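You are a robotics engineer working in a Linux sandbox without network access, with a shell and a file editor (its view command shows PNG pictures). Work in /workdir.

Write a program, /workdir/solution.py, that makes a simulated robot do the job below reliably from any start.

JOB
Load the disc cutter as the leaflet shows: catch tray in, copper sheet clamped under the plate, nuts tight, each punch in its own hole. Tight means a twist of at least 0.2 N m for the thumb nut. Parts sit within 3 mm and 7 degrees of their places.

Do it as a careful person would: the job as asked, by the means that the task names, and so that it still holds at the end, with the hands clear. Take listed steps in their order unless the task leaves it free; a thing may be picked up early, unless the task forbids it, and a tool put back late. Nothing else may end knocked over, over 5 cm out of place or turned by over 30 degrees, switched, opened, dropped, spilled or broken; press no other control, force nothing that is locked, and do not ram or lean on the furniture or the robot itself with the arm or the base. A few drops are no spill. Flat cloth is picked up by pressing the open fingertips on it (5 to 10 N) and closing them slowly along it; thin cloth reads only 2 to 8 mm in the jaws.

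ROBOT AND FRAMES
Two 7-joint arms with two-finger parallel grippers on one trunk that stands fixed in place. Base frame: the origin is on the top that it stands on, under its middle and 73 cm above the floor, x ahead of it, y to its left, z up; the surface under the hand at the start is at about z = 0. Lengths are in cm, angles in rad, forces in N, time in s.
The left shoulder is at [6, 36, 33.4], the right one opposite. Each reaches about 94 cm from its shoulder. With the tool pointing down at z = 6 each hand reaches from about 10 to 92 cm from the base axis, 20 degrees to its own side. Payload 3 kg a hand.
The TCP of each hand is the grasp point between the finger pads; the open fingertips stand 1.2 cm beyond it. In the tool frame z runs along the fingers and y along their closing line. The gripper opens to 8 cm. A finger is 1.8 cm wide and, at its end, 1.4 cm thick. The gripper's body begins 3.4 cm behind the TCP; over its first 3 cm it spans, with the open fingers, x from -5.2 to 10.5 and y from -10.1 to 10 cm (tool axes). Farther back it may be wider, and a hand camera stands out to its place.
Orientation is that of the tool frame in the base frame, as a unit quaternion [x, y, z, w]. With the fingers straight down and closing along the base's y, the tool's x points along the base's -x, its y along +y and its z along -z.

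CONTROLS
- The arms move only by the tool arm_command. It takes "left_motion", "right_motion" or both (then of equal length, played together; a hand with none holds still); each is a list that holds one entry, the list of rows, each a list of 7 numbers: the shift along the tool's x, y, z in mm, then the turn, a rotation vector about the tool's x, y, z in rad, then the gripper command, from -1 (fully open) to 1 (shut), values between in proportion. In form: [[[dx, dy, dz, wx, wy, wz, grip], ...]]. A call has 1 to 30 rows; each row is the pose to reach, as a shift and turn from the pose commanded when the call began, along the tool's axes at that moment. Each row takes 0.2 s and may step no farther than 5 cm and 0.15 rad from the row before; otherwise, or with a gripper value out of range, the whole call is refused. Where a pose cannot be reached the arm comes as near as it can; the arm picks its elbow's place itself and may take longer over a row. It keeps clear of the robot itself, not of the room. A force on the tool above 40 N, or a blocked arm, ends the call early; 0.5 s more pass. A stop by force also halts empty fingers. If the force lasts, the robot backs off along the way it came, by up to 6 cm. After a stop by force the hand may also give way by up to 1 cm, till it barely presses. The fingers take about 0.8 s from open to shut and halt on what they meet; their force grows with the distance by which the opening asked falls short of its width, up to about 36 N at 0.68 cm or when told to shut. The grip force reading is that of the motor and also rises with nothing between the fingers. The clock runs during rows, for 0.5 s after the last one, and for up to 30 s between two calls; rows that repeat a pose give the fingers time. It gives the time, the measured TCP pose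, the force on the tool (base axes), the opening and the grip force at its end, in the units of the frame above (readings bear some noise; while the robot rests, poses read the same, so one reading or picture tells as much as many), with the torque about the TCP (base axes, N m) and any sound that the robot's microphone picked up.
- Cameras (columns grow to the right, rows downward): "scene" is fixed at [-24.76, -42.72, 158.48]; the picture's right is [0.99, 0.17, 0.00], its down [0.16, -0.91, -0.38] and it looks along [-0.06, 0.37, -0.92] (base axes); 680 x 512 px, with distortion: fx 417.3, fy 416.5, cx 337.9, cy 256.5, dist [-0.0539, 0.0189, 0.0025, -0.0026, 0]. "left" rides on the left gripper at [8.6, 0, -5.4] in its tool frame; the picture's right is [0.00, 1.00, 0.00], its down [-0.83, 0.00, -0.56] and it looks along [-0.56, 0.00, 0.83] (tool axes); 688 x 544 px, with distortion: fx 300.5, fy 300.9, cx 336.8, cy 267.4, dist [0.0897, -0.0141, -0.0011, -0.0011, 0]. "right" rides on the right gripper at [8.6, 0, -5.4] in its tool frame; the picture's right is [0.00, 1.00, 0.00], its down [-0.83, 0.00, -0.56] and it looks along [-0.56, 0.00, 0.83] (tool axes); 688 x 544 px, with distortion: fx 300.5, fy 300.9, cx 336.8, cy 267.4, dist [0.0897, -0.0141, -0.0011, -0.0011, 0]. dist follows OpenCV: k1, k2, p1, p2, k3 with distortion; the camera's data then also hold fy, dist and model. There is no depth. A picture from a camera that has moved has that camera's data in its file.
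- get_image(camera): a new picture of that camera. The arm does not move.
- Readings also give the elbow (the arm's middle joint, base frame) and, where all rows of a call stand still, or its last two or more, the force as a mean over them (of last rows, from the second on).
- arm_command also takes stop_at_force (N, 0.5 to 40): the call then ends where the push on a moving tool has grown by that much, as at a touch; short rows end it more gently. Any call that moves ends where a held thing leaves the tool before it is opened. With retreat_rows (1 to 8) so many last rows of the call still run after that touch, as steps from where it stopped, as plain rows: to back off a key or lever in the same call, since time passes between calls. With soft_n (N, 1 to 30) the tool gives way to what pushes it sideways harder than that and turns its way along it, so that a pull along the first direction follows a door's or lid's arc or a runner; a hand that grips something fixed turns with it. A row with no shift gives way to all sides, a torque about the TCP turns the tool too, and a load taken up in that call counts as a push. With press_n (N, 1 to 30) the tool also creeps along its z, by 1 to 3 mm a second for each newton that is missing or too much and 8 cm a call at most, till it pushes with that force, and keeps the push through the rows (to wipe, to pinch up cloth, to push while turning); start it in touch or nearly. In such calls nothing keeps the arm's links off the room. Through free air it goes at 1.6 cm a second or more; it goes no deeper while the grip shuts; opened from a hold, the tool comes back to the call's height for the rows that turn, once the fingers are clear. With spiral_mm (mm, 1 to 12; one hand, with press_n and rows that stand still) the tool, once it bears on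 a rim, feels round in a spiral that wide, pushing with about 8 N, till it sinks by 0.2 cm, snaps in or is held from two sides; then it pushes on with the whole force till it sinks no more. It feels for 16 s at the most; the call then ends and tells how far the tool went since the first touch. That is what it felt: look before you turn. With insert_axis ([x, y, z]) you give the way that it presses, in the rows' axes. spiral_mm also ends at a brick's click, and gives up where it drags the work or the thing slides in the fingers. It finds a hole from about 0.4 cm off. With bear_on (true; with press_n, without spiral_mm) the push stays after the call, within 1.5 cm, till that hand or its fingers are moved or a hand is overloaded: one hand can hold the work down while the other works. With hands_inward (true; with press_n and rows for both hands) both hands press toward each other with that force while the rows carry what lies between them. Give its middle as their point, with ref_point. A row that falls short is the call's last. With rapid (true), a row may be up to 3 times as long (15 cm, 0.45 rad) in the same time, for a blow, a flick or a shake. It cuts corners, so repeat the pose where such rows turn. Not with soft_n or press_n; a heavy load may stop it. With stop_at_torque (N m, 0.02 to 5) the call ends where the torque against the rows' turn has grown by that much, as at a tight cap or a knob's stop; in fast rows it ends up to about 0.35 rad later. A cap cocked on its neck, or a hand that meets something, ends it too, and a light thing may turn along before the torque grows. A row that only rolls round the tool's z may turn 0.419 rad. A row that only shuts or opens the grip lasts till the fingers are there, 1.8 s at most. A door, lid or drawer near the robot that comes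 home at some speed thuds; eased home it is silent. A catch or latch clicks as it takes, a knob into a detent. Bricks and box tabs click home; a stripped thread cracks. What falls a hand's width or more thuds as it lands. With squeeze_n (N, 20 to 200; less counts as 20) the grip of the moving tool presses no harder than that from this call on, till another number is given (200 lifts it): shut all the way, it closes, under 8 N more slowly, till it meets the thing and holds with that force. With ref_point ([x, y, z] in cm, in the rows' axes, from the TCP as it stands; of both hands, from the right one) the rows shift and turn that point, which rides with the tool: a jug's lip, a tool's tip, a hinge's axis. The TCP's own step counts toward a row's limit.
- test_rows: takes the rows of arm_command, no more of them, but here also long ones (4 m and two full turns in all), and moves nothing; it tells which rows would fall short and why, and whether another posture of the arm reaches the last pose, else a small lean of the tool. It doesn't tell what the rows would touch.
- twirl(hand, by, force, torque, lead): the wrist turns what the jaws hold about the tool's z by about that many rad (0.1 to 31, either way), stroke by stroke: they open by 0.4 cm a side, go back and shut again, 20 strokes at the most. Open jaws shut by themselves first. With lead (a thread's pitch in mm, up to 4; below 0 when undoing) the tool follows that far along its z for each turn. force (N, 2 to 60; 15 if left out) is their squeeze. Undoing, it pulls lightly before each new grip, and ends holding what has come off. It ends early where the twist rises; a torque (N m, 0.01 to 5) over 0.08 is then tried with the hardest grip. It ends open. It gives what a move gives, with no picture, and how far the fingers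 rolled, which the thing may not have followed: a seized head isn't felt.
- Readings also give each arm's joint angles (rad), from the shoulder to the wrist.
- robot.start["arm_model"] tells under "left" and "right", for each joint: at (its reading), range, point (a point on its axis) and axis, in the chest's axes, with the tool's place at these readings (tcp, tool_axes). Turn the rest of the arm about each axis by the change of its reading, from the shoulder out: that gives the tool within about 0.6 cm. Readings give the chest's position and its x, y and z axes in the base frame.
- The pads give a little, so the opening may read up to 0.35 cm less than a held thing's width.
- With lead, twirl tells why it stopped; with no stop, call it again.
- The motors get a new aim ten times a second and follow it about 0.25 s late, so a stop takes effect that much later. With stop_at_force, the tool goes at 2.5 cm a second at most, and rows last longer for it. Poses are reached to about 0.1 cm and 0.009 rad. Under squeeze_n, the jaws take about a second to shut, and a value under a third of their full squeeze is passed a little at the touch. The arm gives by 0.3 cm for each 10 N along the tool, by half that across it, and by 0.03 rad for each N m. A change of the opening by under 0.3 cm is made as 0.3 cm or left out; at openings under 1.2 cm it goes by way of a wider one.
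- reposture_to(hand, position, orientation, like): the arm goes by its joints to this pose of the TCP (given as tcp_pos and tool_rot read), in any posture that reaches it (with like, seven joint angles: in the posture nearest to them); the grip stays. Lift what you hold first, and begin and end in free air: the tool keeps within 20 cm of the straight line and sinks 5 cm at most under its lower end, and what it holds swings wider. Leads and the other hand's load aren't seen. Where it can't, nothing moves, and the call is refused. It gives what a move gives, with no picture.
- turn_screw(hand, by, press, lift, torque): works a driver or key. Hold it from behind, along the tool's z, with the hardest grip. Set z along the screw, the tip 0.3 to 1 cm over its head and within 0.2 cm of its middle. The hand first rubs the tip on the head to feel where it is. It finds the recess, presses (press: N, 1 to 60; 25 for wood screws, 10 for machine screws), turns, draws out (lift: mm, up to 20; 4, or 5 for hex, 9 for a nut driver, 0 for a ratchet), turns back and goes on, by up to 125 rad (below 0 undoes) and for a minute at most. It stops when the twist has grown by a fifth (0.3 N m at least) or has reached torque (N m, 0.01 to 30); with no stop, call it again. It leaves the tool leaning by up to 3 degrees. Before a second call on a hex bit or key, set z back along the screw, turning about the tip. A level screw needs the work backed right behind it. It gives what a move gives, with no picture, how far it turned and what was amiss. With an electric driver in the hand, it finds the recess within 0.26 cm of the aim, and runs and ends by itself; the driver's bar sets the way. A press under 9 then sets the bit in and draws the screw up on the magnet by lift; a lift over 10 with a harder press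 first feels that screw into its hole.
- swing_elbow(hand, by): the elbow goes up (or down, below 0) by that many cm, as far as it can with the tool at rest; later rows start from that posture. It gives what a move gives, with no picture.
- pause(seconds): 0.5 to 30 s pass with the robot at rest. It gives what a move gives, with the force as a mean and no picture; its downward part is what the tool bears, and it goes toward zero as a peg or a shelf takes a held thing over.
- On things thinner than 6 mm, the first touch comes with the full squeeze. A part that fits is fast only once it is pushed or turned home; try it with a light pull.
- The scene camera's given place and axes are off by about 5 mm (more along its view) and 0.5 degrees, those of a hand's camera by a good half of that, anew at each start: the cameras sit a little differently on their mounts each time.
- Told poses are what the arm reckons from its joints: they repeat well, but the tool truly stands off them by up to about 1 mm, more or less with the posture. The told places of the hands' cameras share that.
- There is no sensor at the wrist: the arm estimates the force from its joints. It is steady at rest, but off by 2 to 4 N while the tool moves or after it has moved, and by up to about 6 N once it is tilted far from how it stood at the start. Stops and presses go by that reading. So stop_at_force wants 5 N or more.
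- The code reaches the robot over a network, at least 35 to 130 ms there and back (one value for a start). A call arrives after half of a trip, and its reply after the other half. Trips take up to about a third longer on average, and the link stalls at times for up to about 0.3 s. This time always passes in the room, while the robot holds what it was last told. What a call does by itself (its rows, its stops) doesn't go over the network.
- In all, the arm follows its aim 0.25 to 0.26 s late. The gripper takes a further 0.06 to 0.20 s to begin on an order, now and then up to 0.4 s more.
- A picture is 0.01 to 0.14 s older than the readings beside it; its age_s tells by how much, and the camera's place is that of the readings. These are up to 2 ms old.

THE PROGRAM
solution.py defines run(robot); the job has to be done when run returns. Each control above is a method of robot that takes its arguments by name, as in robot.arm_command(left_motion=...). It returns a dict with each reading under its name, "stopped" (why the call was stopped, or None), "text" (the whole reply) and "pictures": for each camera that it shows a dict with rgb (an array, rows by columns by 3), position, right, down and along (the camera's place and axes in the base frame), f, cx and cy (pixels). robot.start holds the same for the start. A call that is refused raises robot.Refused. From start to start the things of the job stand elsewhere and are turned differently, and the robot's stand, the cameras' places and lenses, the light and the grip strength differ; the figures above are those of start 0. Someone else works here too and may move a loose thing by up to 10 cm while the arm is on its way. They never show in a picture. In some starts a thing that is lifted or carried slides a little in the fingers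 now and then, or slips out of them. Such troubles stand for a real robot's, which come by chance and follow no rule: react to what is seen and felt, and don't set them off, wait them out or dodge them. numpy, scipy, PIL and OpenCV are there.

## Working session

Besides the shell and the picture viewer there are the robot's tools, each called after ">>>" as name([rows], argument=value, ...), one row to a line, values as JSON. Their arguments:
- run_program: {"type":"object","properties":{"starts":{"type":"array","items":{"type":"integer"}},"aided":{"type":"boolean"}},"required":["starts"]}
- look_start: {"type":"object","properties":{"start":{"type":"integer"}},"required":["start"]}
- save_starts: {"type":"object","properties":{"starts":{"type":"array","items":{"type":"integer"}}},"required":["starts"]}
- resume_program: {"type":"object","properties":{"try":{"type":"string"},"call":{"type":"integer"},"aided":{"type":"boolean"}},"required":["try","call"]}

Start 0 reads:
time_s: 0.0
left_tcp_pos: [50.24, 41.92, 35.58]
left_tool_rot: [0.001, 1.0, 0.0, 0.0]
left_contact_force: [0.0, 0.0, 0.0]
left_ft_torque: [0.0, 0.0, 0.0]
left_width: 8.0
left_finger_force: 0.0
left_joint angles: [-0.126, -0.323, -0.007, 2.354, -0.002, 1.11, -0.131]
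left_elbow: [3.81, 35.81, 66.01]
right_tcp_pos: [54.58, -12.45, 27.12]
right_tool_rot: [0.0, 1.0, 0.0, 0.0]
right_contact_force: [0.0, 0.0, 0.0]
right_ft_torque: [0.0, 0.0, 0.0]
right_width: 8.0
right_finger_force: 0.0
right_joint angles: [0.365, 0.045, 0.087, 2.178, -0.005, 0.918, 0.456]
right_elbow: [14.81, -31.89, 64.61]
chest position: [0.0, -0.0, 33.42]
chest axes: [[1.0, 0.0, 0.0], [0.0, 1.0, 0.0], [0.0, 0.0, 1.0]]
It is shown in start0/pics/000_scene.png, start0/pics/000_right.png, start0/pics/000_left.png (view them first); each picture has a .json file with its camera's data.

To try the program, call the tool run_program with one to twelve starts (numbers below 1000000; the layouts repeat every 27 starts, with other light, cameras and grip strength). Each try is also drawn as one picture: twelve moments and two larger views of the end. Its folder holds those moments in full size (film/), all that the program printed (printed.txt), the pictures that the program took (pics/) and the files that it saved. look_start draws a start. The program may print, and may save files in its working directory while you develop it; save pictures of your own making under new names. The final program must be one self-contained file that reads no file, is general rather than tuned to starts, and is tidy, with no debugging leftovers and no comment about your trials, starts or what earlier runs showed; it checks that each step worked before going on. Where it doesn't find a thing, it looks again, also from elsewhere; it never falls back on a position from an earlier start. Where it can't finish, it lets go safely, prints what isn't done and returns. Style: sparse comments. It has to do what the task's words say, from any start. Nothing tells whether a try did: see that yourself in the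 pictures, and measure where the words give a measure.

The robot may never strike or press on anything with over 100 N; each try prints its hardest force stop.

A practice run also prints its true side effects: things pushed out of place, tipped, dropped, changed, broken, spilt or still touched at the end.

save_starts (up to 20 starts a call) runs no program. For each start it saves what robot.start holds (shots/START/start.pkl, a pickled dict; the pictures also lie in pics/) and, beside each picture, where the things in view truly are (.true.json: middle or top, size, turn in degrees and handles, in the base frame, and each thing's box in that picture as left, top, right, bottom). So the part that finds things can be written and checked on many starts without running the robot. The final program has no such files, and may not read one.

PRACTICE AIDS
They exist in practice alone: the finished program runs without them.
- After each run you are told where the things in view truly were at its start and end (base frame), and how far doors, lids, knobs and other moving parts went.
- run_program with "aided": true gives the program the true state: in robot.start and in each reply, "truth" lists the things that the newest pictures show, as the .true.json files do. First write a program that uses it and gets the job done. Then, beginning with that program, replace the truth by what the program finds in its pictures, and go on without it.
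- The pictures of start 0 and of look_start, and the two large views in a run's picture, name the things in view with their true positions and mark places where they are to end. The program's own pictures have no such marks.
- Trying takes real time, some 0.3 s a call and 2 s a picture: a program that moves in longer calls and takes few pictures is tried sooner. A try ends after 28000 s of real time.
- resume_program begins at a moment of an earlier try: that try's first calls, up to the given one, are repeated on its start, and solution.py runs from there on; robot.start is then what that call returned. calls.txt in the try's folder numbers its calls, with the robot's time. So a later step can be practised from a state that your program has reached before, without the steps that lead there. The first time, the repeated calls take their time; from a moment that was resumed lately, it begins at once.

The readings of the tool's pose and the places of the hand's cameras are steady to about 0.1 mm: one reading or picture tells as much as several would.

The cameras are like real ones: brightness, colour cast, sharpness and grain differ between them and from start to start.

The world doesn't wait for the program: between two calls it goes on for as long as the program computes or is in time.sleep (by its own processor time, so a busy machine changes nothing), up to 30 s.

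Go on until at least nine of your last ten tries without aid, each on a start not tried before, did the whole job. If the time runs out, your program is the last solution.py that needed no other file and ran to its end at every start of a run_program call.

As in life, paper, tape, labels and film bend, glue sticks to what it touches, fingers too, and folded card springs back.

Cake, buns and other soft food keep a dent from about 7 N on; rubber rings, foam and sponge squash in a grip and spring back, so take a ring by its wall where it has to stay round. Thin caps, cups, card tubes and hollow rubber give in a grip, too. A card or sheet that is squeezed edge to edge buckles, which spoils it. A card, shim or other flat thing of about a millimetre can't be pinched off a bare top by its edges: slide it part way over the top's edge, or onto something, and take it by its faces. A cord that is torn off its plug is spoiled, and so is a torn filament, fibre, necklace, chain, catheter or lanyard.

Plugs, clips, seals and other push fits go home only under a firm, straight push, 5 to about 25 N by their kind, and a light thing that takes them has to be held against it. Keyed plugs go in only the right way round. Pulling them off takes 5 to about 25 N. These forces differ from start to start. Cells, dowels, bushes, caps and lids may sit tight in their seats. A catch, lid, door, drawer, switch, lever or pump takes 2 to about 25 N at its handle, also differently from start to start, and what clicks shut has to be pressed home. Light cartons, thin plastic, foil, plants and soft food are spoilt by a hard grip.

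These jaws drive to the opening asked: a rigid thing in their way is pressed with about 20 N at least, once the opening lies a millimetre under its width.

```bash
cd /workdir; ls -laR . | head -50; cat start0/pics/*.json; nproc; free -g; python3 -c "import cv2, scipy, numpy, sys; print(cv2.__version__, scipy.__version__, numpy.__version__, sys.version)"
```

```text
.:
total 16
drwxr-xr-x  4 agent agent 4096 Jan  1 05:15 .
drwxr-xr-x 22 root  root  4096 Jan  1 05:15 ..
drwxr-xr-x  2 agent agent 4096 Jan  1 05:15 pics
drwxr-xr-x  3 agent agent 4096 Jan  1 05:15 start0

./pics:
total 8
drwxr-xr-x 2 agent agent 4096 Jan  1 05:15 .
drwxr-xr-x 4 agent agent 4096 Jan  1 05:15 ..

./start0:
total 12
drwxr-xr-x 3 agent agent 4096 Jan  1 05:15 .
drwxr-xr-x 4 agent agent 4096 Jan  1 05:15 ..
drwxr-xr-x 2 agent agent 4096 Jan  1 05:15 pics

./start0/pics:
total 1244
drwxr-xr-x 2 agent agent   4096 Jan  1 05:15 .
drwxr-xr-x 3 agent agent   4096 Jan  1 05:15 ..
-rw-r--r-- 1 agent agent    273 Jan  1  1970 000_left.json
-rw-r--r-- 1 agent agent 426956 Jan  1  1970 000_left.png
-rw-r--r-- 1 agent agent    272 Jan  1  1970 000_right.json
-rw-r--r-- 1 agent agent 412970 Jan  1  1970 000_right.png
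-rw-r--r-- 1 agent agent    275 Jan  1  1970 000_scene.json
-rw-r--r-- 1 agent agent 407041 Jan  1  1970 000_scene.png
{"position": [41.74, 41.97, 41.12], "right": [0.0011, 1.0, -0.0005], "down": [0.8278, -0.0006, 0.5611], "along": [0.5611, -0.001, -0.8278], "f": 300.5, "cx": 336.8, "cy": 267.4, "fy": 300.9, "dist": [0.0897, -0.0141, -0.0011, -0.0011, 0], "model": "radial", "age_s": 0.032}{"position": [46.01, -12.41, 32.47], "right": [-0.0, 1.0, -0.0005], "down": [0.8274, 0.0002, 0.5615], "along": [0.5615, -0.0004, -0.8274], "f": 300.5, "cx": 336.8, "cy": 267.4, "fy": 300.9, "dist": [0.0897, -0.0141, -0.0011, -0.0011, 0], "model": "radial", "age_s": 0.028}{"position": [-24.76, -42.72, 158.48], "right": [0.9857, 0.1683, 0.0], "down": [0.1557, -0.9117, -0.3803], "along": [-0.064, 0.3749, -0.9249], "f": 417.3, "cx": 337.9, "cy": 256.5, "fy": 416.5, "dist": [-0.0539, 0.0189, 0.0025, -0.0026, 0], "model": "radial", "age_s": 0.045}2
               total        used        free      shared  buff/cache   available
Mem:               3           0           3           0           0           3
Swap:              0           0           0
4.12.0 1.16.1 2.3.5 3.13.15 (main, Aug  5 2026, 12:25:43) [GCC 15.3.0]
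```

View /workdir/start0/pics/000_scene.png

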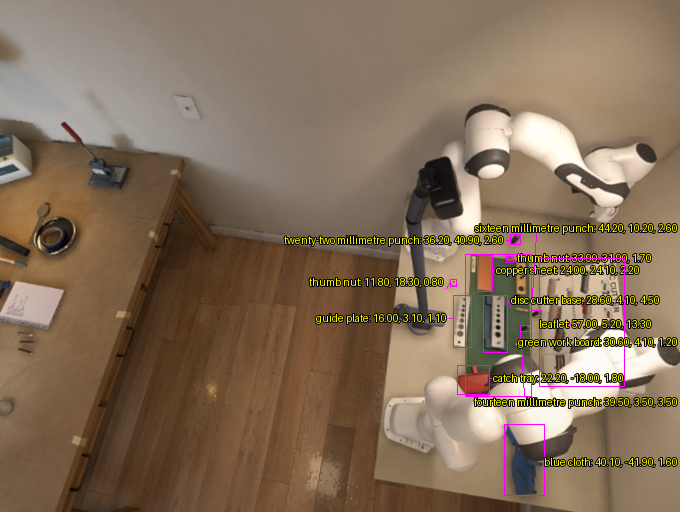

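View /workdir/start0/pics/000_right.png

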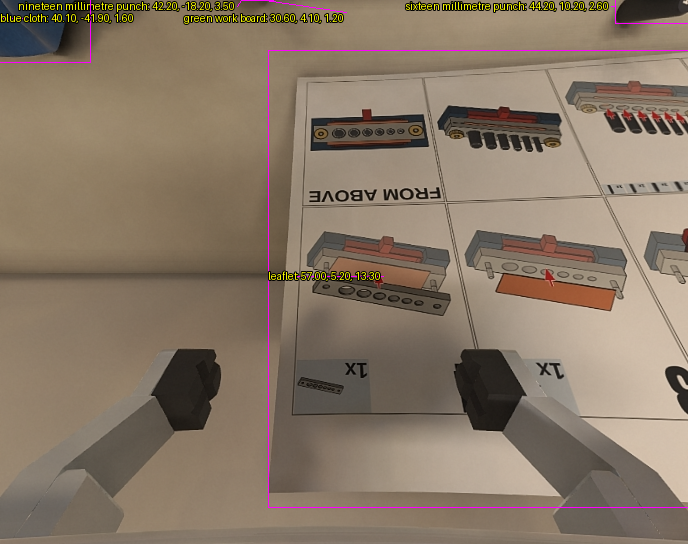

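View /workdir/start0/pics/000_left.png

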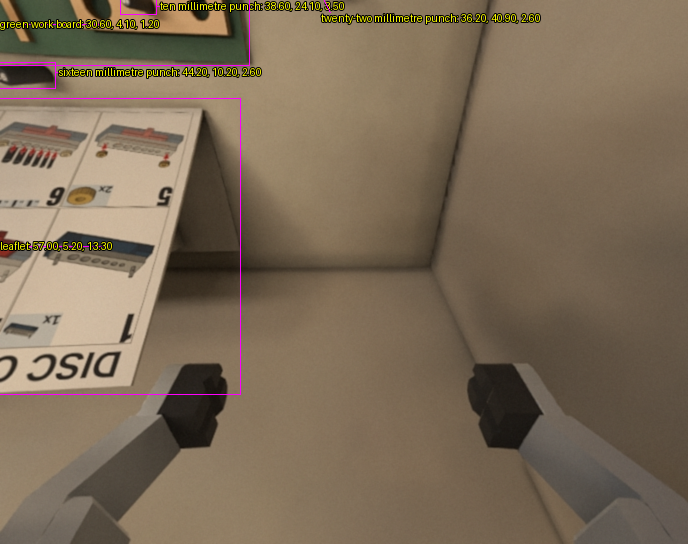

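>>> save_starts(starts=[0,1,2,3,4,5,6,7,8,9,10,11,12,13])

```text
shots/0: start.pkl, pics/000_scene.true.json, pics/000_right.true.json, pics/000_left.true.json
shots/1: start.pkl, pics/000_scene.true.json, pics/000_right.true.json, pics/000_left.true.json
shots/2: start.pkl, pics/000_scene.true.json, pics/000_right.true.json, pics/000_left.true.json
shots/3: start.pkl, pics/000_scene.true.json, pics/000_right.true.json, pics/000_left.true.json
shots/4: start.pkl, pics/000_scene.true.json, pics/000_right.true.json, pics/000_left.true.json
shots/5: start.pkl, pics/000_scene.true.json, pics/000_right.true.json, pics/000_left.true.json
shots/6: start.pkl, pics/000_scene.true.json, pics/000_right.true.json, pics/000_left.true.json
shots/7: start.pkl, pics/000_scene.true.json, pics/000_right.true.json, pics/000_left.true.json
shots/8: start.pkl, pics/000_scene.true.json, pics/000_right.true.json, pics/000_left.true.json
shots/9: start.pkl, pics/000_scene.true.json, pics/000_right.true.json, pics/000_left.true.json
shots/10: start.pkl, pics/000_scene.true.json, pics/000_right.true.json, pics/000_left.true.json
shots/11: start.pkl, pics/000_scene.true.json, pics/000_right.true.json, pics/000_left.true.json
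shots/12: start.pkl, pics/000_scene.true.json, pics/000_right.true.json, pics/000_left.true.json
shots/13: start.pkl, pics/000_scene.true.json, pics/000_right.true.json, pics/000_left.true.json
```

>>> look_start(start=1)

```text
time_s: 0.0
left_tcp_pos: [37.9, 41.67, 26.03]
left_tool_rot: [0.0, 1.0, 0.0, 0.0]
left_contact_force: [0.0, 0.0, 0.0]
left_ft_torque: [0.0, 0.0, 0.0]
left_width: 8.0
left_finger_force: 0.0
left_joint angles: [-0.194, -0.623, 0.019, 2.857, 0.014, 0.908, -0.187]
left_elbow: [-5.52, 33.59, 63.91]
right_tcp_pos: [60.15, -7.55, 29.75]
right_tool_rot: [0.0, 1.0, 0.0, 0.0]
right_contact_force: [0.0, 0.0, 0.0]
right_ft_torque: [0.0, 0.0, 0.0]
right_width: 8.0
right_finger_force: 0.1
right_joint angles: [0.382, 0.222, 0.108, 1.873, -0.028, 1.049, 0.503]
right_elbow: [19.49, -29.6, 62.41]
chest position: [-0.0, 0.0, 33.41]
chest axes: [[1.0, 0.0, 0.0], [0.0, 1.0, 0.0], [0.0, 0.0, 1.0]]
pictures: runs/002_start1/pics/000_scene.png, runs/002_start1/pics/000_right.png, runs/002_start1/pics/000_left.png
```

```bash
cd /workdir; ls shots/0 shots/0/pics; cat shots/0/pics/000_scene.true.json; echo; python3 -c "
import pickle
d=pickle.load(open('shots/0/start.pkl','rb'))
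for k,v in d.items():
    if k=='pictures':
        for c,p in v.items(): print(c,{a:(b if a!='rgb' else b.shape) for a,b in p.items()})
    else: print(k,repr(v))
"
```

```text
shots/0:
pics
start.pkl

shots/0/pics:
000_left.json
000_left.png
000_left.true.json
000_right.json
000_right.png
000_right.true.json
000_scene.json
000_scene.png
000_scene.true.json
{"time_s": 0.0, "things": [{"name": "catch tray", "centre": [22.2, -18.0, 1.8], "size": [13.2, 9.3, 1.8], "yaw": -165.0, "tilt": 0, "foot_top_z": [0.9, 2.7], "box": [457, 365, 489, 394]}, {"name": "copper sheet", "centre": [24.0, 24.1, 2.2], "size": [15.0, 5.4, 0.1], "yaw": -90.0, "tilt": 0, "foot_top_z": [2.1, 2.2], "box": [477, 255, 492, 291]}, {"name": "guide plate", "centre": [16.0, 3.1, 1.1], "size": [20.0, 4.2, 1.2], "yaw": -94.0, "tilt": 13, "foot_top_z": [0.0, 2.1], "box": [453, 295, 471, 347]}, {"name": "ten millimetre punch", "centre": [38.6, 24.1, 3.5], "size": [1.0, 1.0, 5.2], "yaw": -90.0, "tilt": 0, "foot_top_z": [0.9, 6.1]}, {"name": "fourteen millimetre punch", "centre": [39.5, 3.5, 3.5], "size": [1.4, 1.4, 5.2], "yaw": -20.0, "tilt": 0, "foot_top_z": [0.9, 6.1], "box": [520, 325, 529, 331]}, {"name": "sixteen millimetre punch", "centre": [44.2, 10.2, 2.6], "size": [1.6, 1.6, 5.2], "yaw": 72.0, "tilt": 0, "foot_top_z": [0.0, 5.2], "box": [531, 310, 541, 317]}, {"name": "nineteen millimetre punch", "centre": [42.2, -18.2, 3.5], "size": [1.9, 1.9, 5.2], "yaw": -152.0, "tilt": 0, "foot_top_z": [0.9, 6.1]}, {"name": "twenty-two millimetre punch", "centre": [36.2, 40.9, 2.6], "size": [2.2, 2.2, 5.2], "yaw": -88.0, "tilt": 0, "foot_top_z": [0.0, 5.2], "box": [510, 234, 520, 244]}, {"name": "thumb nut", "centre": [11.8, 18.3, 0.8], "size": [2.6, 2.6, 1.5], "yaw": -135.0, "tilt": 0, "foot_top_z": [0.0, 1.5],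 "box": [450, 279, 456, 286]}, {"name": "thumb nut", "centre": [33.9, 31.9, 1.7], "size": [2.6, 2.6, 1.5], "yaw": -133.0, "tilt": 0, "foot_top_z": [0.9, 2.4], "box": [506, 256, 513, 262]}, {"name": "leaflet", "centre": [57.0, 5.2, 13.3], "size": [42.0, 19.3, 26.5], "yaw": -89.0, "tilt": 0, "foot_top_z": [0.0, 26.5], "box": [539, 258, 624, 386]}, {"name": "green work board", "centre": [30.6, 4.1, 1.2], "size": [56.0, 24.0, 2.3], "yaw": -90.0, "tilt": 0, "foot_top_z": [0.0, 2.3], "box": [465, 254, 531, 396]}, {"name": "disc cutter base", "centre": [28.6, 4.1, 4.5], "size": [20.8, 8.0, 7.1], "yaw": -90.0, "tilt": 0, "foot_top_z": [0.9, 8.0], "box": [483, 295, 507, 352]}, {"name": "blue cloth", "centre": [40.1, -41.9, 1.6], "corners": [[31.0, -30.8, 0.1], [37.7, -53.7, 0.4], [44.8, -51.9, 0.5], [40.4, -27.3, 1.0]], "top_z": 5.0, "own_corners": [[44.8, -51.9, 0.5], [39.6, -42.2, 0.1], [31.0, -30.8, 0.1], [46.8, -43.8, 0.1]], "lies_open": 0.26, "box": [504, 424, 544, 495]}]}
stopped None
text 'time_s: 0.0\nleft_tcp_pos: [50.24, 41.92, 35.58]\nleft_tool_rot: [0.001, 1.0, 0.0, 0.0]\nleft_contact_force: [0.0, 0.0, 0.0]\nleft_ft_torque: [0.0, 0.0, 0.0]\nleft_width: 8.0\nleft_finger_force: 0.0\nleft_joint angles: [-0.126, -0.323, -0.007, 2.354, -0.002, 1.11, -0.131]\nleft_elbow: [3.81, 35.81, 66.01]\nright_tcp_pos: [54.58, -12.45, 27.12]\nright_tool_rot: [0.0, 1.0, 0.0, 0.0]\nright_contact_force: [0.0, 0.0, 0.0]\nright_ft_torque: [0.0, 0.0, 0.0]\nright_width: 8.0\nright_finger_force: 0.0\nright_joint angles: [0.365, 0.045, 0.087, 2.178, -0.005, 0.918, 0.456]\nright_elbow: [14.81, -31.89, 64.61]\nchest position: [0.0, -0.0, 33.42]\nchest axes: [[1.0, 0.0, 0.0], [0.0, 1.0, 0.0], [0.0, 0.0, 1.0]]'
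time_s 0.0
left_tcp_pos [50.24, 41.92, 35.58]
left_tool_rot [0.001, 1.0, 0.0, 0.0]
left_contact_force [0.0, 0.0, 0.0]
left_ft_torque [0.0, 0.0, 0.0]
left_width 8.0
left_finger_force 0.0
left_joint angles [-0.126, -0.323, -0.007, 2.354, -0.002, 1.11, -0.131]
left_elbow [3.81, 35.81, 66.01]
right_tcp_pos [54.58, -12.45, 27.12]
right_tool_rot [0.0, 1.0, 0.0, 0.0]
right_contact_force [0.0, 0.0, 0.0]
right_ft_torque [0.0, 0.0, 0.0]
right_width 8.0
right_finger_force 0.0
right_joint angles [0.365, 0.045, 0.087, 2.178, -0.005, 0.918, 0.456]
right_elbow [14.81, -31.89, 64.61]
chest position [0.0, -0.0, 33.42]
chest axes [[1.0, 0.0, 0.0], [0.0, 1.0, 0.0], [0.0, 0.0, 1.0]]
scene {'position': array([-24.76, -42.72, 158.48]), 'right': array([0.9857, 0.1683, 0.    ]), 'down': array([ 0.1557, -0.9117, -0.3803]), 'along': array([-0.064 ,  0.3749, -0.9249]), 'f': 417.3, 'cx': 337.9, 'cy': 256.5, 'fy': 416.5, 'dist': array([-0.0539,  0.0189,  0.0025, -0.0026,  0.    ]), 'model': 'radial', 'age_s': 0.045, 'rgb': (512, 680, 3)}
right {'position': array([ 46.01, -12.41,  32.47]), 'right': array([-0.e+00,  1.e+00, -5.e-04]), 'down': array([8.274e-01, 2.000e-04, 5.615e-01]), 'along': array([ 5.615e-01, -4.000e-04, -8.274e-01]), 'f': 300.5, 'cx': 336.8, 'cy': 267.4, 'fy': 300.9, 'dist': array([ 0.0897, -0.0141, -0.0011, -0.0011,  0.    ]), 'model': 'radial', 'age_s': 0.028, 'rgb': (544, 688, 3)}
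left {'position': array([41.74, 41.97, 41.12]), 'right': array([ 1.1e-03,  1.0e+00, -5.0e-04]), 'down': array([ 8.278e-01, -6.000e-04,  5.611e-01]), 'along': array([ 0.5611, -0.001 , -0.8278]), 'f': 300.5, 'cx': 336.8, 'cy': 267.4, 'fy': 300.9, 'dist': array([ 0.0897, -0.0141, -0.0011, -0.0011,  0.    ]), 'model': 'radial', 'age_s': 0.032, 'rgb': (544, 688, 3)}
arm_model {'left': {'at': [-0.12514, -0.32376, -0.00681, 2.35497, -0.00262, 1.1109, -0.1316], 'range': [[-2.86234, 2.86234], [-1.72788, 1.72788], [-2.86234, 2.86234], [0.10472, 3.03687], [-2.86234, 2.86234], [-0.57596, 3.12414], [-3.64774, 2.07694]], 'point': [[6.0, 36.0, 0.0], [6.0, 36.0, 0.0], [-3.97, 34.75, 29.96], [3.78, 35.78, 32.59], [41.52, 40.75, 22.91], [41.52, 40.75, 22.91], [50.24, 41.9, 12.2]], 'axis': [[0.0, 0.0, -1.0], [-0.1248, 0.9922, 0.0], [0.3156, 0.0397, -0.9481], [-0.1312, 0.9914, -0.0022], [-0.8882, -0.1166, 0.4445], [-0.1301, 0.9915, 0.0002], [0.0007, -0.0001, 1.0]], 'slides': [False, False, False, False, False, False, False], 'tcp': [50.23, 41.9, 2.2], 'tool_axes': [[-1.0, 0.0012, 0.0007], [0.0012, 1.0, 0.0001], [-0.0007, 0.0001, -1.0]]}, 'right': {'at': [0.36477, 0.04608, 0.08709, 2.17747, -0.00524, 0.91857, 0.45518], 'range': [[-2.86234, 2.86234], [-1.72788, 1.72788], [-2.86234, 2.86234], [0.10472, 3.03687], [-2.86234, 2.86234], [-0.57596, 3.12414], [-3.64774, 2.07694]], 'point': [[6.0, -36.0, 0.0], [6.0, -36.0, 0.0], [7.36, -35.48, 31.57], [14.78, -31.88, 31.19], [46.7, -16.31, 14.43], [46.7, -16.31, 14.43], [54.6, -12.45, 3.72]], 'axis': [[0.0, 0.0, 1.0], [-0.3568, 0.9342, 0.0], [0.0431, 0.0165, 0.9989], [-0.4366, 0.8996, 0.004], [0.7137, 0.3491, -0.6072], [-0.4395, 0.8983, -0.0001], [-0.0002, -0.0003, -1.0]], 'slides': [False, False, False, False, False, False, False], 'tcp': [54.6, -12.45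, -6.28], 'tool_axes': [[-1.0, 0.0001, 0.0002], [0.0001, 1.0, -0.0003], [-0.0002, -0.0003, -1.0]]}}
```

View /workdir/runs/002_start1/pics/000_scene.png

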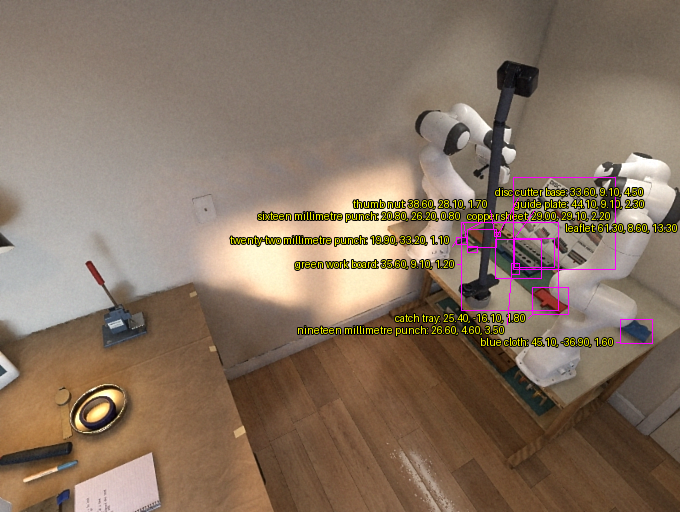

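>>> save_starts(starts=[14,15,16,17,18,19,20,21,22,23,24,25,26,27,28,54])

```text
shots/14: start.pkl, pics/000_scene.true.json, pics/000_right.true.json, pics/000_left.true.json
shots/15: start.pkl, pics/000_scene.true.json, pics/000_right.true.json, pics/000_left.true.json
shots/16: start.pkl, pics/000_scene.true.json, pics/000_right.true.json, pics/000_left.true.json
shots/17: start.pkl, pics/000_scene.true.json, pics/000_right.true.json, pics/000_left.true.json
shots/18: start.pkl, pics/000_scene.true.json, pics/000_right.true.json, pics/000_left.true.json
shots/19: start.pkl, pics/000_scene.true.json, pics/000_right.true.json, pics/000_left.true.json
shots/20: start.pkl, pics/000_scene.true.json, pics/000_right.true.json, pics/000_left.true.json
shots/21: start.pkl, pics/000_scene.true.json, pics/000_right.true.json, pics/000_left.true.json
shots/22: start.pkl, pics/000_scene.true.json, pics/000_right.true.json, pics/000_left.true.json
shots/23: start.pkl, pics/000_scene.true.json, pics/000_right.true.json, pics/000_left.true.json
shots/24: start.pkl, pics/000_scene.true.json, pics/000_right.true.json, pics/000_left.true.json
shots/25: start.pkl, pics/000_scene.true.json, pics/000_right.true.json, pics/000_left.true.json
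shots/26: start.pkl, pics/000_scene.true.json, pics/000_right.true.json, pics/000_left.true.json
shots/27: start.pkl, pics/000_scene.true.json, pics/000_right.true.json, pics/000_left.true.json
shots/28: start.pkl, pics/000_scene.true.json, pics/000_right.true.json, pics/000_left.true.json
shots/54: start.pkl, pics/000_scene.true.json, pics/000_right.true.json, pics/000_left.true.json
```

```bash
cd /workdir; cat > summ.py <<'E'
import json,sys,pickle,glob
for s in map(int,sys.argv[1:]):
    d=pickle.load(open(f'shots/{s}/start.pkl','rb'))
    print('==',s,'L',d['left_tcp_pos'],'R',d['right_tcp_pos'],'scene',d['pictures']['scene']['position'], 'sh',d['arm_model']['left']['point'][0],d['arm_model']['right']['point'][0],d['chest position'])
    seen={}
    for c in ('scene','left','right'):
        for t in json.load(open(f'shots/{s}/pics/000_{c}.true.json'))['things']:
            seen[(t['name'],tuple(t['centre']))]=t
    for k,t in sorted(seen.items()):
        print('   %-28s'%t['name'],t['centre'],t.get('size'),t.get('yaw'),t.get('tilt'),t.get('foot_top_z'))
E
python3 summ.py 0 1 2 3 4 5 6 7 8
```

```text
== 0 L [50.24, 41.92, 35.58] R [54.58, -12.45, 27.12] scene [-24.76 -42.72 158.48] sh [6.0, 36.0, 0.0] [6.0, -36.0, 0.0] [0.0, -0.0, 33.42]
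   blue cloth                   [40.1, -41.9, 1.6] None None None None
   catch tray                   [22.2, -18.0, 1.8] [13.2, 9.3, 1.8] -165.0 0 [0.9, 2.7]
   copper sheet                 [24.0, 24.1, 2.2] [15.0, 5.4, 0.1] -90.0 0 [2.1, 2.2]
   disc cutter base             [28.6, 4.1, 4.5] [20.8, 8.0, 7.1] -90.0 0 [0.9, 8.0]
   fourteen millimetre punch    [39.5, 3.5, 3.5] [1.4, 1.4, 5.2] -20.0 0 [0.9, 6.1]
   green work board             [30.6, 4.1, 1.2] [56.0, 24.0, 2.3] -90.0 0 [0.0, 2.3]
   guide plate                  [16.0, 3.1, 1.1] [20.0, 4.2, 1.2] -94.0 13 [0.0, 2.1]
   leaflet                      [57.0, 5.2, 13.3] [42.0, 19.3, 26.5] -89.0 0 [0.0, 26.5]
   nineteen millimetre punch    [42.2, -18.2, 3.5] [1.9, 1.9, 5.2] -152.0 0 [0.9, 6.1]
   sixteen millimetre punch     [44.2, 10.2, 2.6] [1.6, 1.6, 5.2] 72.0 0 [0.0, 5.2]
   ten millimetre punch         [38.6, 24.1, 3.5] [1.0, 1.0, 5.2] -90.0 0 [0.9, 6.1]
   thumb nut                    [11.8, 18.3, 0.8] [2.6, 2.6, 1.5] -135.0 0 [0.0, 1.5]
   thumb nut                    [33.9, 31.9, 1.7] [2.6, 2.6, 1.5] -133.0 0 [0.9, 2.4]
   twenty-two millimetre punch  [36.2, 40.9, 2.6] [2.2, 2.2, 5.2] -88.0 0 [0.0, 5.2]
== 1 L [37.9, 41.67, 26.03] R [60.15, -7.55, 29.75] scene [-104.9   -72.88  126.16] sh [6.0, 36.0, 0.0] [6.0, -36.0, 0.0] [-0.0, 0.0, 33.41]
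   blue cloth                   [45.1, -36.9, 1.6] None None None None
   catch tray                   [25.4, -16.1, 1.8] [13.2, 9.3, 1.8] -86.0 0 [0.9, 2.7]
   copper sheet                 [29.0, 29.1, 2.2] [15.0, 5.4, 0.1] -90.0 0 [2.1, 2.2]
   disc cutter base             [33.6, 9.1, 4.5] [20.8, 8.0, 7.1] -90.0 0 [0.9, 8.0]
   green work board             [35.6, 9.1, 1.2] [56.0, 24.0, 2.3] -90.0 0 [0.0, 2.3]
   guide plate                  [44.1, 9.1, 2.3] [20.0, 4.2, 1.2] -90.0 0 [1.7, 2.9]
   leaflet                      [61.3, 8.6, 13.3] [42.0, 19.3, 26.5] -93.0 0 [0.0, 26.5]
   nineteen millimetre punch    [26.6, 4.6, 3.5] [1.9, 1.9, 5.2] 40.0 0 [0.9, 6.1]
   sixteen millimetre punch     [20.8, 26.2, 0.8] [1.6, 1.6, 5.2] 87.0 90 [0.0, 1.6]
   ten millimetre punch         [43.6, 29.1, 3.5] [1.0, 1.0, 5.2] -90.0 0 [0.9, 6.1]
   thumb nut                    [38.6, 28.1, 1.7] [2.6, 2.6, 1.5] 78.0 0 [0.9, 2.4]
   thumb nut                    [60.2, 38.5, 0.8] [2.6, 2.6, 1.5] -65.0 0 [0.0, 1.5]
   twenty-two millimetre punch  [19.9, 33.2, 1.1] [2.2, 2.2, 5.2] -89.0 90 [-0.4, 2.6]
== 2 L [56.19, 39.38, 27.64] R [55.19, -13.06, 33.49] scene [-144.62  -97.99  129.72] sh [6.0, 36.0, 0.0] [6.0, -36.0, 0.0] [-0.01, -0.01, 33.4]
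   blue cloth                   [45.1, -36.8, 1.6] None None None None
   catch tray                   [23.6, -19.2, 1.8] [13.2, 9.3, 1.8] -33.0 0 [0.9, 2.7]
   copper sheet                 [29.0, 29.1, 2.2] [15.0, 5.4, 0.1] -90.0 0 [2.1, 2.2]
   disc cutter base             [33.6, 9.1, 4.5] [20.8, 8.0, 7.1] -90.0 0 [0.9, 8.0]
   green work board             [35.6, 9.1, 1.2] [56.0, 24.0, 2.3] -90.0 0 [0.0, 2.3]
   guide plate                  [44.0, 7.5, 2.3] [20.0, 4.2, 1.2] 97.0 0 [1.7, 2.9]
   leaflet                      [60.2, 7.5, 13.3] [42.0, 19.3, 26.5] -92.0 0 [0.0, 26.5]
   nineteen millimetre punch    [36.4, -12.8, 3.5] [1.9, 1.9, 5.2] -61.0 0 [0.9, 6.1]
   sixteen millimetre punch     [38.9, 26.4, 3.5] [1.6, 1.6, 5.2] -138.0 0 [0.9, 6.1]
   thumb nut                    [26.2, 5.8, 1.7] [2.6, 2.6, 1.5] 160.0 0 [0.9, 2.4]
   thumb nut                    [53.0, 39.0, 0.8] [2.6, 2.6, 1.5] 87.0 0 [0.0, 1.5]
   twelve millimetre punch      [43.6, -6.3, 3.5] [1.2, 1.2, 5.2] -90.0 0 [0.9, 6.1]
   twenty-two millimetre punch  [59.7, 31.8, 2.6] [2.2, 2.2, 5.2] -50.0 0 [0.0, 5.2]
== 3 L [54.04, 39.05, 29.02] R [57.06, -13.65, 32.25] scene [-9.63  0.16 88.91] sh [6.0, 36.0, 0.0] [6.0, -36.0, 0.0] [0.0, 0.0, 33.42]
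   blue cloth                   [45.1, -41.9, 1.6] None None None None
   catch tray                   [21.9, -19.0, 1.6] [13.2, 9.3, 1.8] 84.0 8 [0.0, 3.2]
   copper sheet                 [29.0, 24.1, 2.2] [15.0, 5.4, 0.1] -90.0 0 [2.1, 2.2]
   disc cutter base             [33.6, 4.1, 4.5] [20.8, 8.0, 7.1] -90.0 0 [0.9, 8.0]
   fourteen millimetre punch    [23.7, -0.7, 3.5] [1.4, 1.4, 5.2] 76.0 0 [0.9, 6.1]
   green work board             [35.6, 4.1, 1.2] [56.0, 24.0, 2.3] -90.0 0 [0.0, 2.3]
   guide plate                  [44.1, 4.1, 2.3] [20.0, 4.2, 1.2] -90.0 0 [1.7, 2.9]
   leaflet                      [61.0, 1.3, 13.3] [42.0, 19.3, 26.5] -88.0 0 [0.0, 26.5]
   nineteen millimetre punch    [37.5, -14.7, 3.5] [1.9, 1.9, 5.2] -101.0 0 [0.9, 6.1]
   sixteen millimetre punch     [53.3, 25.4, 2.6] [1.6, 1.6, 5.2] -131.0 0 [0.0, 5.2]
   ten millimetre punch         [43.6, 24.1, 3.5] [1.0, 1.0, 5.2] -90.0 0 [0.9, 6.1]
   thumb nut                    [16.0, 6.6, 0.8] [2.6, 2.6, 1.5] -102.0 0 [0.0, 1.5]
   thumb nut                    [17.1, 11.7, 0.8] [2.6, 2.6, 1.5] 137.0 0 [0.0, 1.5]
   twelve millimetre punch      [43.6, -11.3, 3.5] [1.2, 1.2, 5.2] -90.0 0 [0.9, 6.1]
   twenty-two millimetre punch  [40.1, 36.5, 2.6] [2.2, 2.2, 5.2] 143.0 0 [0.0, 5.2]
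== 4 L [48.17, 33.51, 27.18] R [54.19, -6.08, 29.67] scene [-128.97 -100.92  147.17] sh [6.0, 36.0, 0.0] [6.0, -36.0, 0.0] [-0.01, 0.0, 33.4]
   catch tray                   [29.0, -15.5, 1.8] [13.2, 9.3, 1.8] -18.0 0 [0.9, 2.7]
   copper sheet                 [24.0, 24.1, 2.2] [15.0, 5.4, 0.1] -90.0 0 [2.1, 2.2]
   disc cutter base             [28.6, 4.1, 4.5] [20.8, 8.0, 7.1] -90.0 0 [0.9, 8.0]
   green work board             [30.6, 4.1, 1.2] [56.0, 24.0, 2.3] -90.0 0 [0.0, 2.3]
   guide plate                  [39.1, 4.1, 2.3] [20.0, 4.2, 1.2] -90.0 0 [1.7, 2.9]
   leaflet                      [57.6, 7.1, 13.3] [42.0, 19.3, 26.5] -92.0 0 [0.0, 26.5]
   nineteen millimetre punch    [19.4, -4.7, 3.5] [1.9, 1.9, 5.2] -152.0 0 [0.9, 6.1]
   sixteen millimetre punch     [45.2, 24.9, 0.8] [1.6, 1.6, 5.2] 90.0 90 [-0.2, 1.8]
   ten millimetre punch         [38.6, 24.1, 3.5] [1.0, 1.0, 5.2] -90.0 0 [0.9, 6.1]
   thumb nut                    [45.3, 35.8, 0.8] [2.6, 2.6, 1.5] -84.0 0 [0.0, 1.5]
   twenty-two millimetre punch  [45.6, 29.2, 1.1] [2.2, 2.2, 5.2] 97.0 90 [-0.2, 2.4]
== 5 L [52.6, 41.76, 26.03] R [64.08, -11.05, 31.39] scene [-171.82 -113.19  150.65] sh [6.0, 36.0, 0.0] [6.0, -36.0, 0.0] [0.01, -0.0, 33.4]
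   blue cloth                   [45.1, -36.8, 1.6] None None None None
   catch tray                   [18.2, -6.2, 1.3] [13.2, 9.3, 1.8] -60.0 5 [-0.2, 2.9]
   copper sheet                 [29.0, 29.1, 2.2] [15.0, 5.4, 0.1] -90.0 0 [2.1, 2.2]
   disc cutter base             [33.6, 9.1, 4.5] [20.8, 8.0, 7.1] -90.0 0 [0.9, 8.0]
   fourteen millimetre punch    [25.3, -17.1, 3.5] [1.4, 1.4, 5.2] 45.0 0 [0.9, 6.1]
   green work board             [35.6, 9.1, 1.2] [56.0, 24.0, 2.3] -90.0 0 [0.0, 2.3]
   guide plate                  [44.4, 7.0, 2.3] [20.0, 4.2, 1.2] -80.0 0 [1.7, 2.9]
   leaflet                      [62.3, 10.2, 13.3] [42.0, 19.3, 26.5] -93.0 0 [0.0, 26.5]
   nineteen millimetre punch    [30.6, -10.2, 3.5] [1.9, 1.9, 5.2] 126.0 0 [0.9, 6.1]
   sixteen millimetre punch     [50.2, 25.8, 0.8] [1.6, 1.6, 5.2] 91.0 90 [-0.2, 1.8]
   ten millimetre punch         [43.6, 29.1, 3.5] [1.0, 1.0, 5.2] -90.0 0 [0.9, 6.1]
   thumb nut                    [49.0, 35.1, 1.3] [2.6, 2.6, 1.5] -87.0 90 [-0.5, 3.1]
   twenty-two millimetre punch  [15.8, 14.2, 2.6] [2.2, 2.2, 5.2] 131.0 0 [0.0, 5.2]
== 6 L [50.34, 44.49, 27.71] R [48.24, -5.17, 26.28] scene [-135.61  -76.19  151.73] sh [6.0, 36.0, 0.0] [6.0, -36.0, 0.0] [0.01, 0.01, 33.41]
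   blue cloth                   [45.1, -36.8, 1.6] None None None None
   catch tray                   [35.3, -9.7, 1.8] [13.2, 9.3, 1.8] -91.0 0 [0.9, 2.7]
   copper sheet                 [29.0, 29.1, 2.2] [15.0, 5.4, 0.1] -90.0 0 [2.1, 2.2]
   disc cutter base             [33.6, 9.1, 4.5] [20.8, 8.0, 7.1] -90.0 0 [0.9, 8.0]
   fourteen millimetre punch    [38.5, -22.5, 0.8] [1.4, 1.4, 5.2] -179.0 89 [-0.3, 1.8]
   green work board             [35.6, 9.1, 1.2] [56.0, 24.0, 2.3] -90.0 0 [0.0, 2.3]
   guide plate                  [44.1, 9.1, 2.3] [20.0, 4.2, 1.2] -90.0 0 [1.7, 2.9]
   leaflet                      [60.0, 11.2, 13.3] [42.0, 19.3, 26.5] -89.0 0 [0.0, 26.5]
   nineteen millimetre punch    [17.6, -7.5, 2.6] [1.9, 1.9, 5.2] -160.0 0 [0.0, 5.2]
   sixteen millimetre punch     [21.0, 26.4, 0.8] [1.6, 1.6, 5.2] -91.0 90 [0.0, 1.6]
   ten millimetre punch         [43.6, 29.1, 3.5] [1.0, 1.0, 5.2] -90.0 0 [0.9, 6.1]
   thumb nut                    [20.4, 2.4, 0.8] [2.6, 2.6, 1.5] -177.0 0 [0.0, 1.5]
   thumb nut                    [25.7, 12.9, 1.7] [2.6, 2.6, 1.5] -134.0 0 [0.9, 2.4]
   twelve millimetre punch      [43.6, -6.3, 3.5] [1.2, 1.2, 5.2] -90.0 0 [0.9, 6.1]
   twenty-two millimetre punch  [52.7, 38.8, 2.6] [2.2, 2.2, 5.2] 47.0 0 [0.0, 5.2]
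== 7 L [49.86, 44.99, 29.36] R [63.86, -4.1, 31.66] scene [-121.35  -80.23  152.81] sh [6.0, 36.0, 0.0] [6.0, -36.0, 0.0] [0.0, 0.01, 33.39]
   catch tray                   [27.2, -7.4, 1.8] [13.2, 9.3, 1.8] -180.0 0 [0.9, 2.7]
   copper sheet                 [29.0, 34.1, 2.2] [15.0, 5.4, 0.1] -90.0 0 [2.1, 2.2]
   disc cutter base             [33.6, 14.1, 4.5] [20.8, 8.0, 7.1] -90.0 0 [0.9, 8.0]
   fourteen millimetre punch    [20.7, 2.3, 0.7] [1.4, 1.4, 5.2] 90.0 90 [-0.3, 1.7]
   green work board             [35.6, 14.1, 1.2] [56.0, 24.0, 2.3] -90.0 0 [0.0, 2.3]
   guide plate                  [44.1, 14.1, 2.3] [20.0, 4.2, 1.2] -90.0 0 [1.7, 2.9]
   leaflet                      [61.3, 13.5, 13.3] [42.0, 19.3, 26.5] -88.0 0 [0.0, 26.5]
   sixteen millimetre punch     [19.5, 30.6, 2.6] [1.6, 1.6, 5.2] -13.0 0 [0.0, 5.2]
   ten millimetre punch         [43.6, 34.1, 3.5] [1.0, 1.0, 5.2] -90.0 0 [0.9, 6.1]
   thumb nut                    [18.9, 20.6, 0.8] [2.6, 2.6, 1.5] -98.0 0 [0.0, 1.5]
   thumb nut                    [48.6, 40.3, 0.9] [2.6, 2.6, 1.5] -80.0 19 [-0.2, 2.1]
   twelve millimetre punch      [43.6, -1.3, 3.5] [1.2, 1.2, 5.2] -90.0 0 [0.9, 6.1]
   twenty-two millimetre punch  [25.6, 15.7, 3.5] [2.2, 2.2, 5.2] 125.0 0 [0.9, 6.1]
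== 8 L [47.5, 30.39, 30.68] R [52.99, -7.91, 31.19] scene [-138.11  -86.16  150.63] sh [6.0, 36.0, 0.0] [6.0, -36.0, 0.0] [-0.02, 0.01, 33.41]
   catch tray                   [22.1, -21.4, 1.8] [13.2, 9.3, 1.8] 58.0 0 [0.9, 2.7]
   copper sheet                 [24.0, 24.1, 2.2] [15.0, 5.4, 0.1] -90.0 0 [2.1, 2.2]
   disc cutter base             [28.6, 4.1, 4.5] [20.8, 8.0, 7.1] -90.0 0 [0.9, 8.0]
   fourteen millimetre punch    [20.4, -7.8, 3.5] [1.4, 1.4, 5.2] 38.0 0 [0.9, 6.1]
   green work board             [30.6, 4.1, 1.2] [56.0, 24.0, 2.3] -90.0 0 [0.0, 2.3]
   guide plate                  [39.1, 4.1, 2.3] [20.0, 4.2, 1.2] -90.0 0 [1.7, 2.9]
   leaflet                      [56.9, 2.7, 13.3] [42.0, 19.3, 26.5] -92.0 0 [0.0, 26.5]
   nineteen millimetre punch    [33.3, -9.6, 3.5] [1.9, 1.9, 5.2] -34.0 0 [0.9, 6.1]
   sixteen millimetre punch     [46.2, 33.2, 2.6] [1.6, 1.6, 5.2] -107.0 0 [0.0, 5.2]
   ten millimetre punch         [38.6, 24.1, 3.5] [1.0, 1.0, 5.2] -90.0 0 [0.9, 6.1]
   thumb nut                    [9.9, 20.6, 0.8] [2.6, 2.6, 1.5] -25.0 0 [0.0, 1.5]
   thumb nut                    [34.4, 31.1, 1.7] [2.6, 2.6, 1.5] 51.0 0 [0.9, 2.4]
```

```bash
cd /workdir; cat > summ2.py <<'E'
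import json,sys,pickle,glob
import numpy as np
ab={'catch tray':'tray','copper sheet':'cu','disc cutter base':'base','fourteen millimetre punch':'p14','guide plate':'plate','leaflet':'leaf','nineteen millimetre punch':'p19','sixteen millimetre punch':'p16','ten millimetre punch':'p10','twelve millimetre punch':'p12','twenty-two millimetre punch':'p22','thumb nut':'nut'}
for s in map(int,sys.argv[1:]):
    d=pickle.load(open(f'shots/{s}/start.pkl','rb'))
    seen={}
    for c in ('scene','left','right'):
        for t in json.load(open(f'shots/{s}/pics/000_{c}.true.json'))['things']:
            seen[(t['name'],tuple(t['centre']))]=t
    b=[t for t in seen.values() if t['name']=='disc cutter base']
    b=np.array(b[0]['centre']) if b else np.zeros(3)
    out=f'{s}: base {b[0]},{b[1]} |'
    for k,t in sorted(seen.items()):
        if t['name'] in ab and t['name'] not in('disc cutter base','leaflet'):
            c=np.array(t['centre'])-[b[0],b[1],0]
            if t['name']=='copper sheet' and abs(c[0]+4.6)<.15 and abs(c[1]-20)<.15 and t['yaw']==-90: continue
            if ab[t['name']]=='p10' and abs(c[0]-10)<.15 and abs(c[1]-20)<.15 and t['yaw']==-90: continue
            if ab[t['name']]=='p12' and abs(c[0]-10)<.15 and abs(c[1]+15.4)<.15 and t['yaw']==-90: continue
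            out+=' %s(%.1f,%.1f,%.1f%s%s)'%(ab[t['name']],*c,(' y%d'%t['yaw']) if ab[t['name']] in('tray','plate','cu') or t['tilt']>45 else '',' T%d'%t['tilt'] if t['tilt'] else '')
    print(out)
E
python3 summ2.py $(seq 0 28) 54
```

```text
0: base 28.6,4.1 | tray(-6.4,-22.1,1.8 y-165) p14(10.9,-0.6,3.5) plate(-12.6,-1.0,1.1 y-94 T13) p19(13.6,-22.3,3.5) p16(15.6,6.1,2.6) nut(-16.8,14.2,0.8) nut(5.3,27.8,1.7) p22(7.6,36.8,2.6)
1: base 33.6,9.1 | tray(-8.2,-25.2,1.8 y-86) plate(10.5,0.0,2.3 y-90) p19(-7.0,-4.5,3.5) p16(-12.8,17.1,0.8 y87 T90) nut(5.0,19.0,1.7) nut(26.6,29.4,0.8) p22(-13.7,24.1,1.1 y-89 T90)
2: base 33.6,9.1 | tray(-10.0,-28.3,1.8 y-33) plate(10.4,-1.6,2.3 y97) p19(2.8,-21.9,3.5) p16(5.3,17.3,3.5) nut(-7.4,-3.3,1.7) nut(19.4,29.9,0.8) p22(26.1,22.7,2.6)
3: base 33.6,4.1 | tray(-11.7,-23.1,1.6 y84 T8) p14(-9.9,-4.8,3.5) plate(10.5,0.0,2.3 y-90) p19(3.9,-18.8,3.5) p16(19.7,21.3,2.6) nut(-17.6,2.5,0.8) nut(-16.5,7.6,0.8) p22(6.5,32.4,2.6)
4: base 28.6,4.1 | tray(0.4,-19.6,1.8 y-18) plate(10.5,0.0,2.3 y-90) p19(-9.2,-8.8,3.5) p16(16.6,20.8,0.8 y90 T90) nut(16.7,31.7,0.8) p22(17.0,25.1,1.1 y97 T90)
5: base 33.6,9.1 | tray(-15.4,-15.3,1.3 y-60 T5) p14(-8.3,-26.2,3.5) plate(10.8,-2.1,2.3 y-80) p19(-3.0,-19.3,3.5) p16(16.6,16.7,0.8 y91 T90) nut(15.4,26.0,1.3 y-87 T90) p22(-17.8,5.1,2.6)
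6: base 33.6,9.1 | tray(1.7,-18.8,1.8 y-91) p14(4.9,-31.6,0.8 y-179 T89) plate(10.5,0.0,2.3 y-90) p19(-16.0,-16.6,2.6) p16(-12.6,17.3,0.8 y-91 T90) nut(-13.2,-6.7,0.8) nut(-7.9,3.8,1.7) p22(19.1,29.7,2.6)
7: base 33.6,14.1 | tray(-6.4,-21.5,1.8 y-180) p14(-12.9,-11.8,0.7 y90 T90) plate(10.5,0.0,2.3 y-90) p16(-14.1,16.5,2.6) nut(-14.7,6.5,0.8) nut(15.0,26.2,0.9 T19) p22(-8.0,1.6,3.5)
8: base 28.6,4.1 | tray(-6.5,-25.5,1.8 y58) p14(-8.2,-11.9,3.5) plate(10.5,0.0,2.3 y-90) p19(4.7,-13.7,3.5) p16(17.6,29.1,2.6) nut(-18.7,16.5,0.8) nut(5.8,27.0,1.7)
9: base 28.6,4.1 | tray(-3.3,-20.5,1.8 y-90) p14(-13.5,-17.2,2.6) plate(-9.2,-1.7,1.5 y-85) p19(17.7,-28.5,2.6) p16(16.6,33.0,2.6) nut(0.2,34.0,0.8) nut(12.4,1.8,1.7) p22(7.9,2.2,3.5)
10: base 33.6,4.1 | tray(-13.9,2.6,1.5 y21 T4) plate(10.5,0.0,2.3 y-90) p19(-15.5,-16.5,2.6) p16(-12.7,15.1,2.6) nut(-10.8,21.7,1.1 y17 T49) nut(4.9,32.7,0.8) p22(-20.0,15.6,2.6)
11: base 33.6,9.1 | tray(-9.6,-19.4,1.8 y-164) p14(3.9,-13.6,3.5) plate(8.2,1.9,2.1 y89 T13) p19(5.0,-18.0,3.5) p16(15.7,12.8,2.6) nut(19.9,26.7,0.8) p22(-15.4,10.7,2.6)
12: base 28.6,9.1 | tray(-8.4,-25.2,1.8 y120) p14(5.2,-24.7,3.5) plate(10.5,0.0,2.3 y-90) p19(13.3,-22.5,3.5) p16(-8.2,-0.5,3.5) nut(17.4,25.7,0.8) nut(21.0,33.7,0.8) p22(-2.5,31.9,2.6)
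13: base 28.6,9.1 | tray(-3.3,-20.5,1.8 y-90) p14(4.4,-27.4,3.5) plate(10.5,0.0,2.3 y-90) p19(24.0,-28.7,2.6) p16(5.5,35.3,2.6) nut(6.0,26.5,1.7) nut(24.7,31.5,0.8) p22(22.3,24.3,2.6)
14: base 33.6,9.1 | tray(-12.3,-9.0,1.5 y81 T7) p14(-19.1,-18.7,2.6) plate(10.5,0.0,2.3 y-90) p19(16.7,-14.7,0.9 y-89 T90) p16(19.9,27.3,2.6) nut(-15.6,11.6,0.8) nut(-8.4,4.7,1.7) p22(2.2,32.9,2.6)
15: base 33.6,4.1 | tray(-3.3,-20.5,1.8 y-90) p14(-12.6,-19.9,0.7 y-89 T90) plate(9.8,2.9,2.3 y92) p19(6.3,-12.9,3.5) p16(-14.7,11.5,2.6) nut(-13.7,23.3,0.8) nut(-7.2,5.8,1.7) p22(-17.6,2.2,2.6)
16: base 33.6,4.1 | tray(-4.1,-19.7,1.8 y-170) p14(12.9,-12.2,3.5) plate(10.5,0.0,2.3 y-90) p16(13.9,17.1,3.5) nut(-9.6,-0.8,1.7) p22(8.6,36.2,2.6)
17: base 0.0,0.0 | tray(31.3,-15.8,1.8 y8) cu(29.0,29.1,2.2 y-90) p14(24.4,-3.4,3.5) plate(44.1,9.1,2.3 y-90) p19(37.4,-6.9,3.5) p16(51.8,36.6,2.6) p10(43.6,29.1,3.5) nut(9.3,17.9,0.8) nut(47.3,39.9,0.8) p12(43.6,-6.3,3.5) p22(50.2,-9.5,1.1 y90 T90)
18: base 33.6,14.1 | tray(-18.7,-16.5,0.9 y-38) plate(10.5,0.0,2.3 y-90) p16(5.8,23.8,3.5) nut(-10.8,2.9,1.1 y163 T51) nut(13.6,16.3,1.7) p22(6.1,-16.8,3.5)
19: base 0.0,0.0 | tray(19.8,-19.3,1.8 y-1) cu(24.0,24.1,2.2 y-90) p14(43.4,-10.7,2.6) plate(39.1,4.1,2.3 y-90) p19(30.4,-28.9,2.6) p16(34.5,23.3,3.5) p10(38.6,24.1,3.5) nut(13.2,7.3,0.8) nut(32.6,31.4,1.7) p12(38.6,-11.3,3.5) p22(10.9,12.2,2.6)
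20: base 33.6,9.1 | tray(-8.0,-22.3,1.8 y-107) p14(14.6,-31.0,2.6) plate(10.5,0.0,2.3 y-90) p19(3.4,-15.9,3.5) p16(-23.0,7.9,2.6) nut(-7.8,-4.0,1.7) nut(0.3,33.7,0.8) p22(14.8,31.8,2.6)
21: base 33.6,9.1 | tray(-2.6,-25.6,1.8 y2) p14(-9.2,-6.5,3.5) plate(10.5,0.0,2.3 y-90) p19(17.1,-22.4,0.9 y93 T90) nut(11.4,33.5,0.8) p22(-13.7,-11.5,1.1 y91 T90)
22: base 23.6,4.1 | tray(-8.7,-19.0,1.8 y4) p14(13.7,-12.4,3.5) plate(10.5,0.0,2.3 y-90) p19(0.9,-18.4,3.5) p16(1.0,17.7,3.5) nut(-6.9,-9.3,1.7) nut(13.8,19.8,1.7) p22(-13.8,10.7,2.6)
23: base 33.6,9.1 | tray(-12.0,-22.9,1.5 y-76 T8) plate(10.5,0.0,2.3 y-90) p16(6.9,26.7,3.5) nut(-16.4,13.5,0.8) nut(-13.2,-0.5,0.8) p22(5.9,-14.2,3.5)
24: base 33.6,9.1 | tray(-3.3,-20.5,1.8 y-90) plate(10.5,0.0,2.3 y-90) p19(-17.8,-14.2,2.6) p16(17.1,33.4,2.6) nut(-20.3,1.9,0.8) nut(-10.7,19.8,1.2 y-17 T54) p22(-2.9,36.0,2.6)
25: base 33.6,9.1 | tray(-11.4,-18.9,1.7 y-23 T6) p14(12.5,-20.9,3.5) plate(10.5,0.0,2.3 y-90) p19(-2.1,-32.0,2.6) p16(-17.5,2.5,2.6) nut(-10.7,14.4,1.2 y83 T53) nut(-1.1,32.8,0.8) p22(-12.6,-3.7,1.1 y85 T90)
26: base 0.0,0.0 | tray(28.4,-19.0,1.8 y-73) cu(24.0,24.1,2.2 y-90) p14(16.3,3.5,1.1 y0 T102) plate(39.1,4.1,2.3 y-90) p16(36.4,38.0,2.6) p10(38.6,24.1,3.5) nut(9.1,16.8,0.8) p12(38.6,-11.3,3.5) p22(25.3,40.2,2.6)
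27: base 28.6,4.1 | tray(-6.4,-22.1,1.8 y-165) p14(10.9,-0.6,3.5) plate(-12.6,-1.0,1.1 y-94 T13) p19(13.6,-22.3,3.5) p16(15.6,6.1,2.6) nut(-16.8,14.2,0.8) nut(5.3,27.8,1.7) p22(7.6,36.8,2.6)
28: base 33.6,9.1 | tray(-8.2,-25.2,1.8 y-85) plate(10.5,0.0,2.3 y-90) p19(-7.0,-4.5,3.5) p16(-12.8,17.1,0.8 y87 T90) nut(5.0,19.0,1.7) nut(26.6,29.4,0.8) p22(-13.7,24.1,1.1 y-89 T90)
54: base 28.6,4.1 | tray(-6.4,-22.1,1.8 y-165) p14(10.9,-0.6,3.5) plate(-12.6,-1.0,1.1 y-94 T13) p19(13.6,-22.3,3.5) p16(15.6,6.1,2.6) nut(-16.8,14.2,0.8) p22(7.6,36.8,2.6)
```

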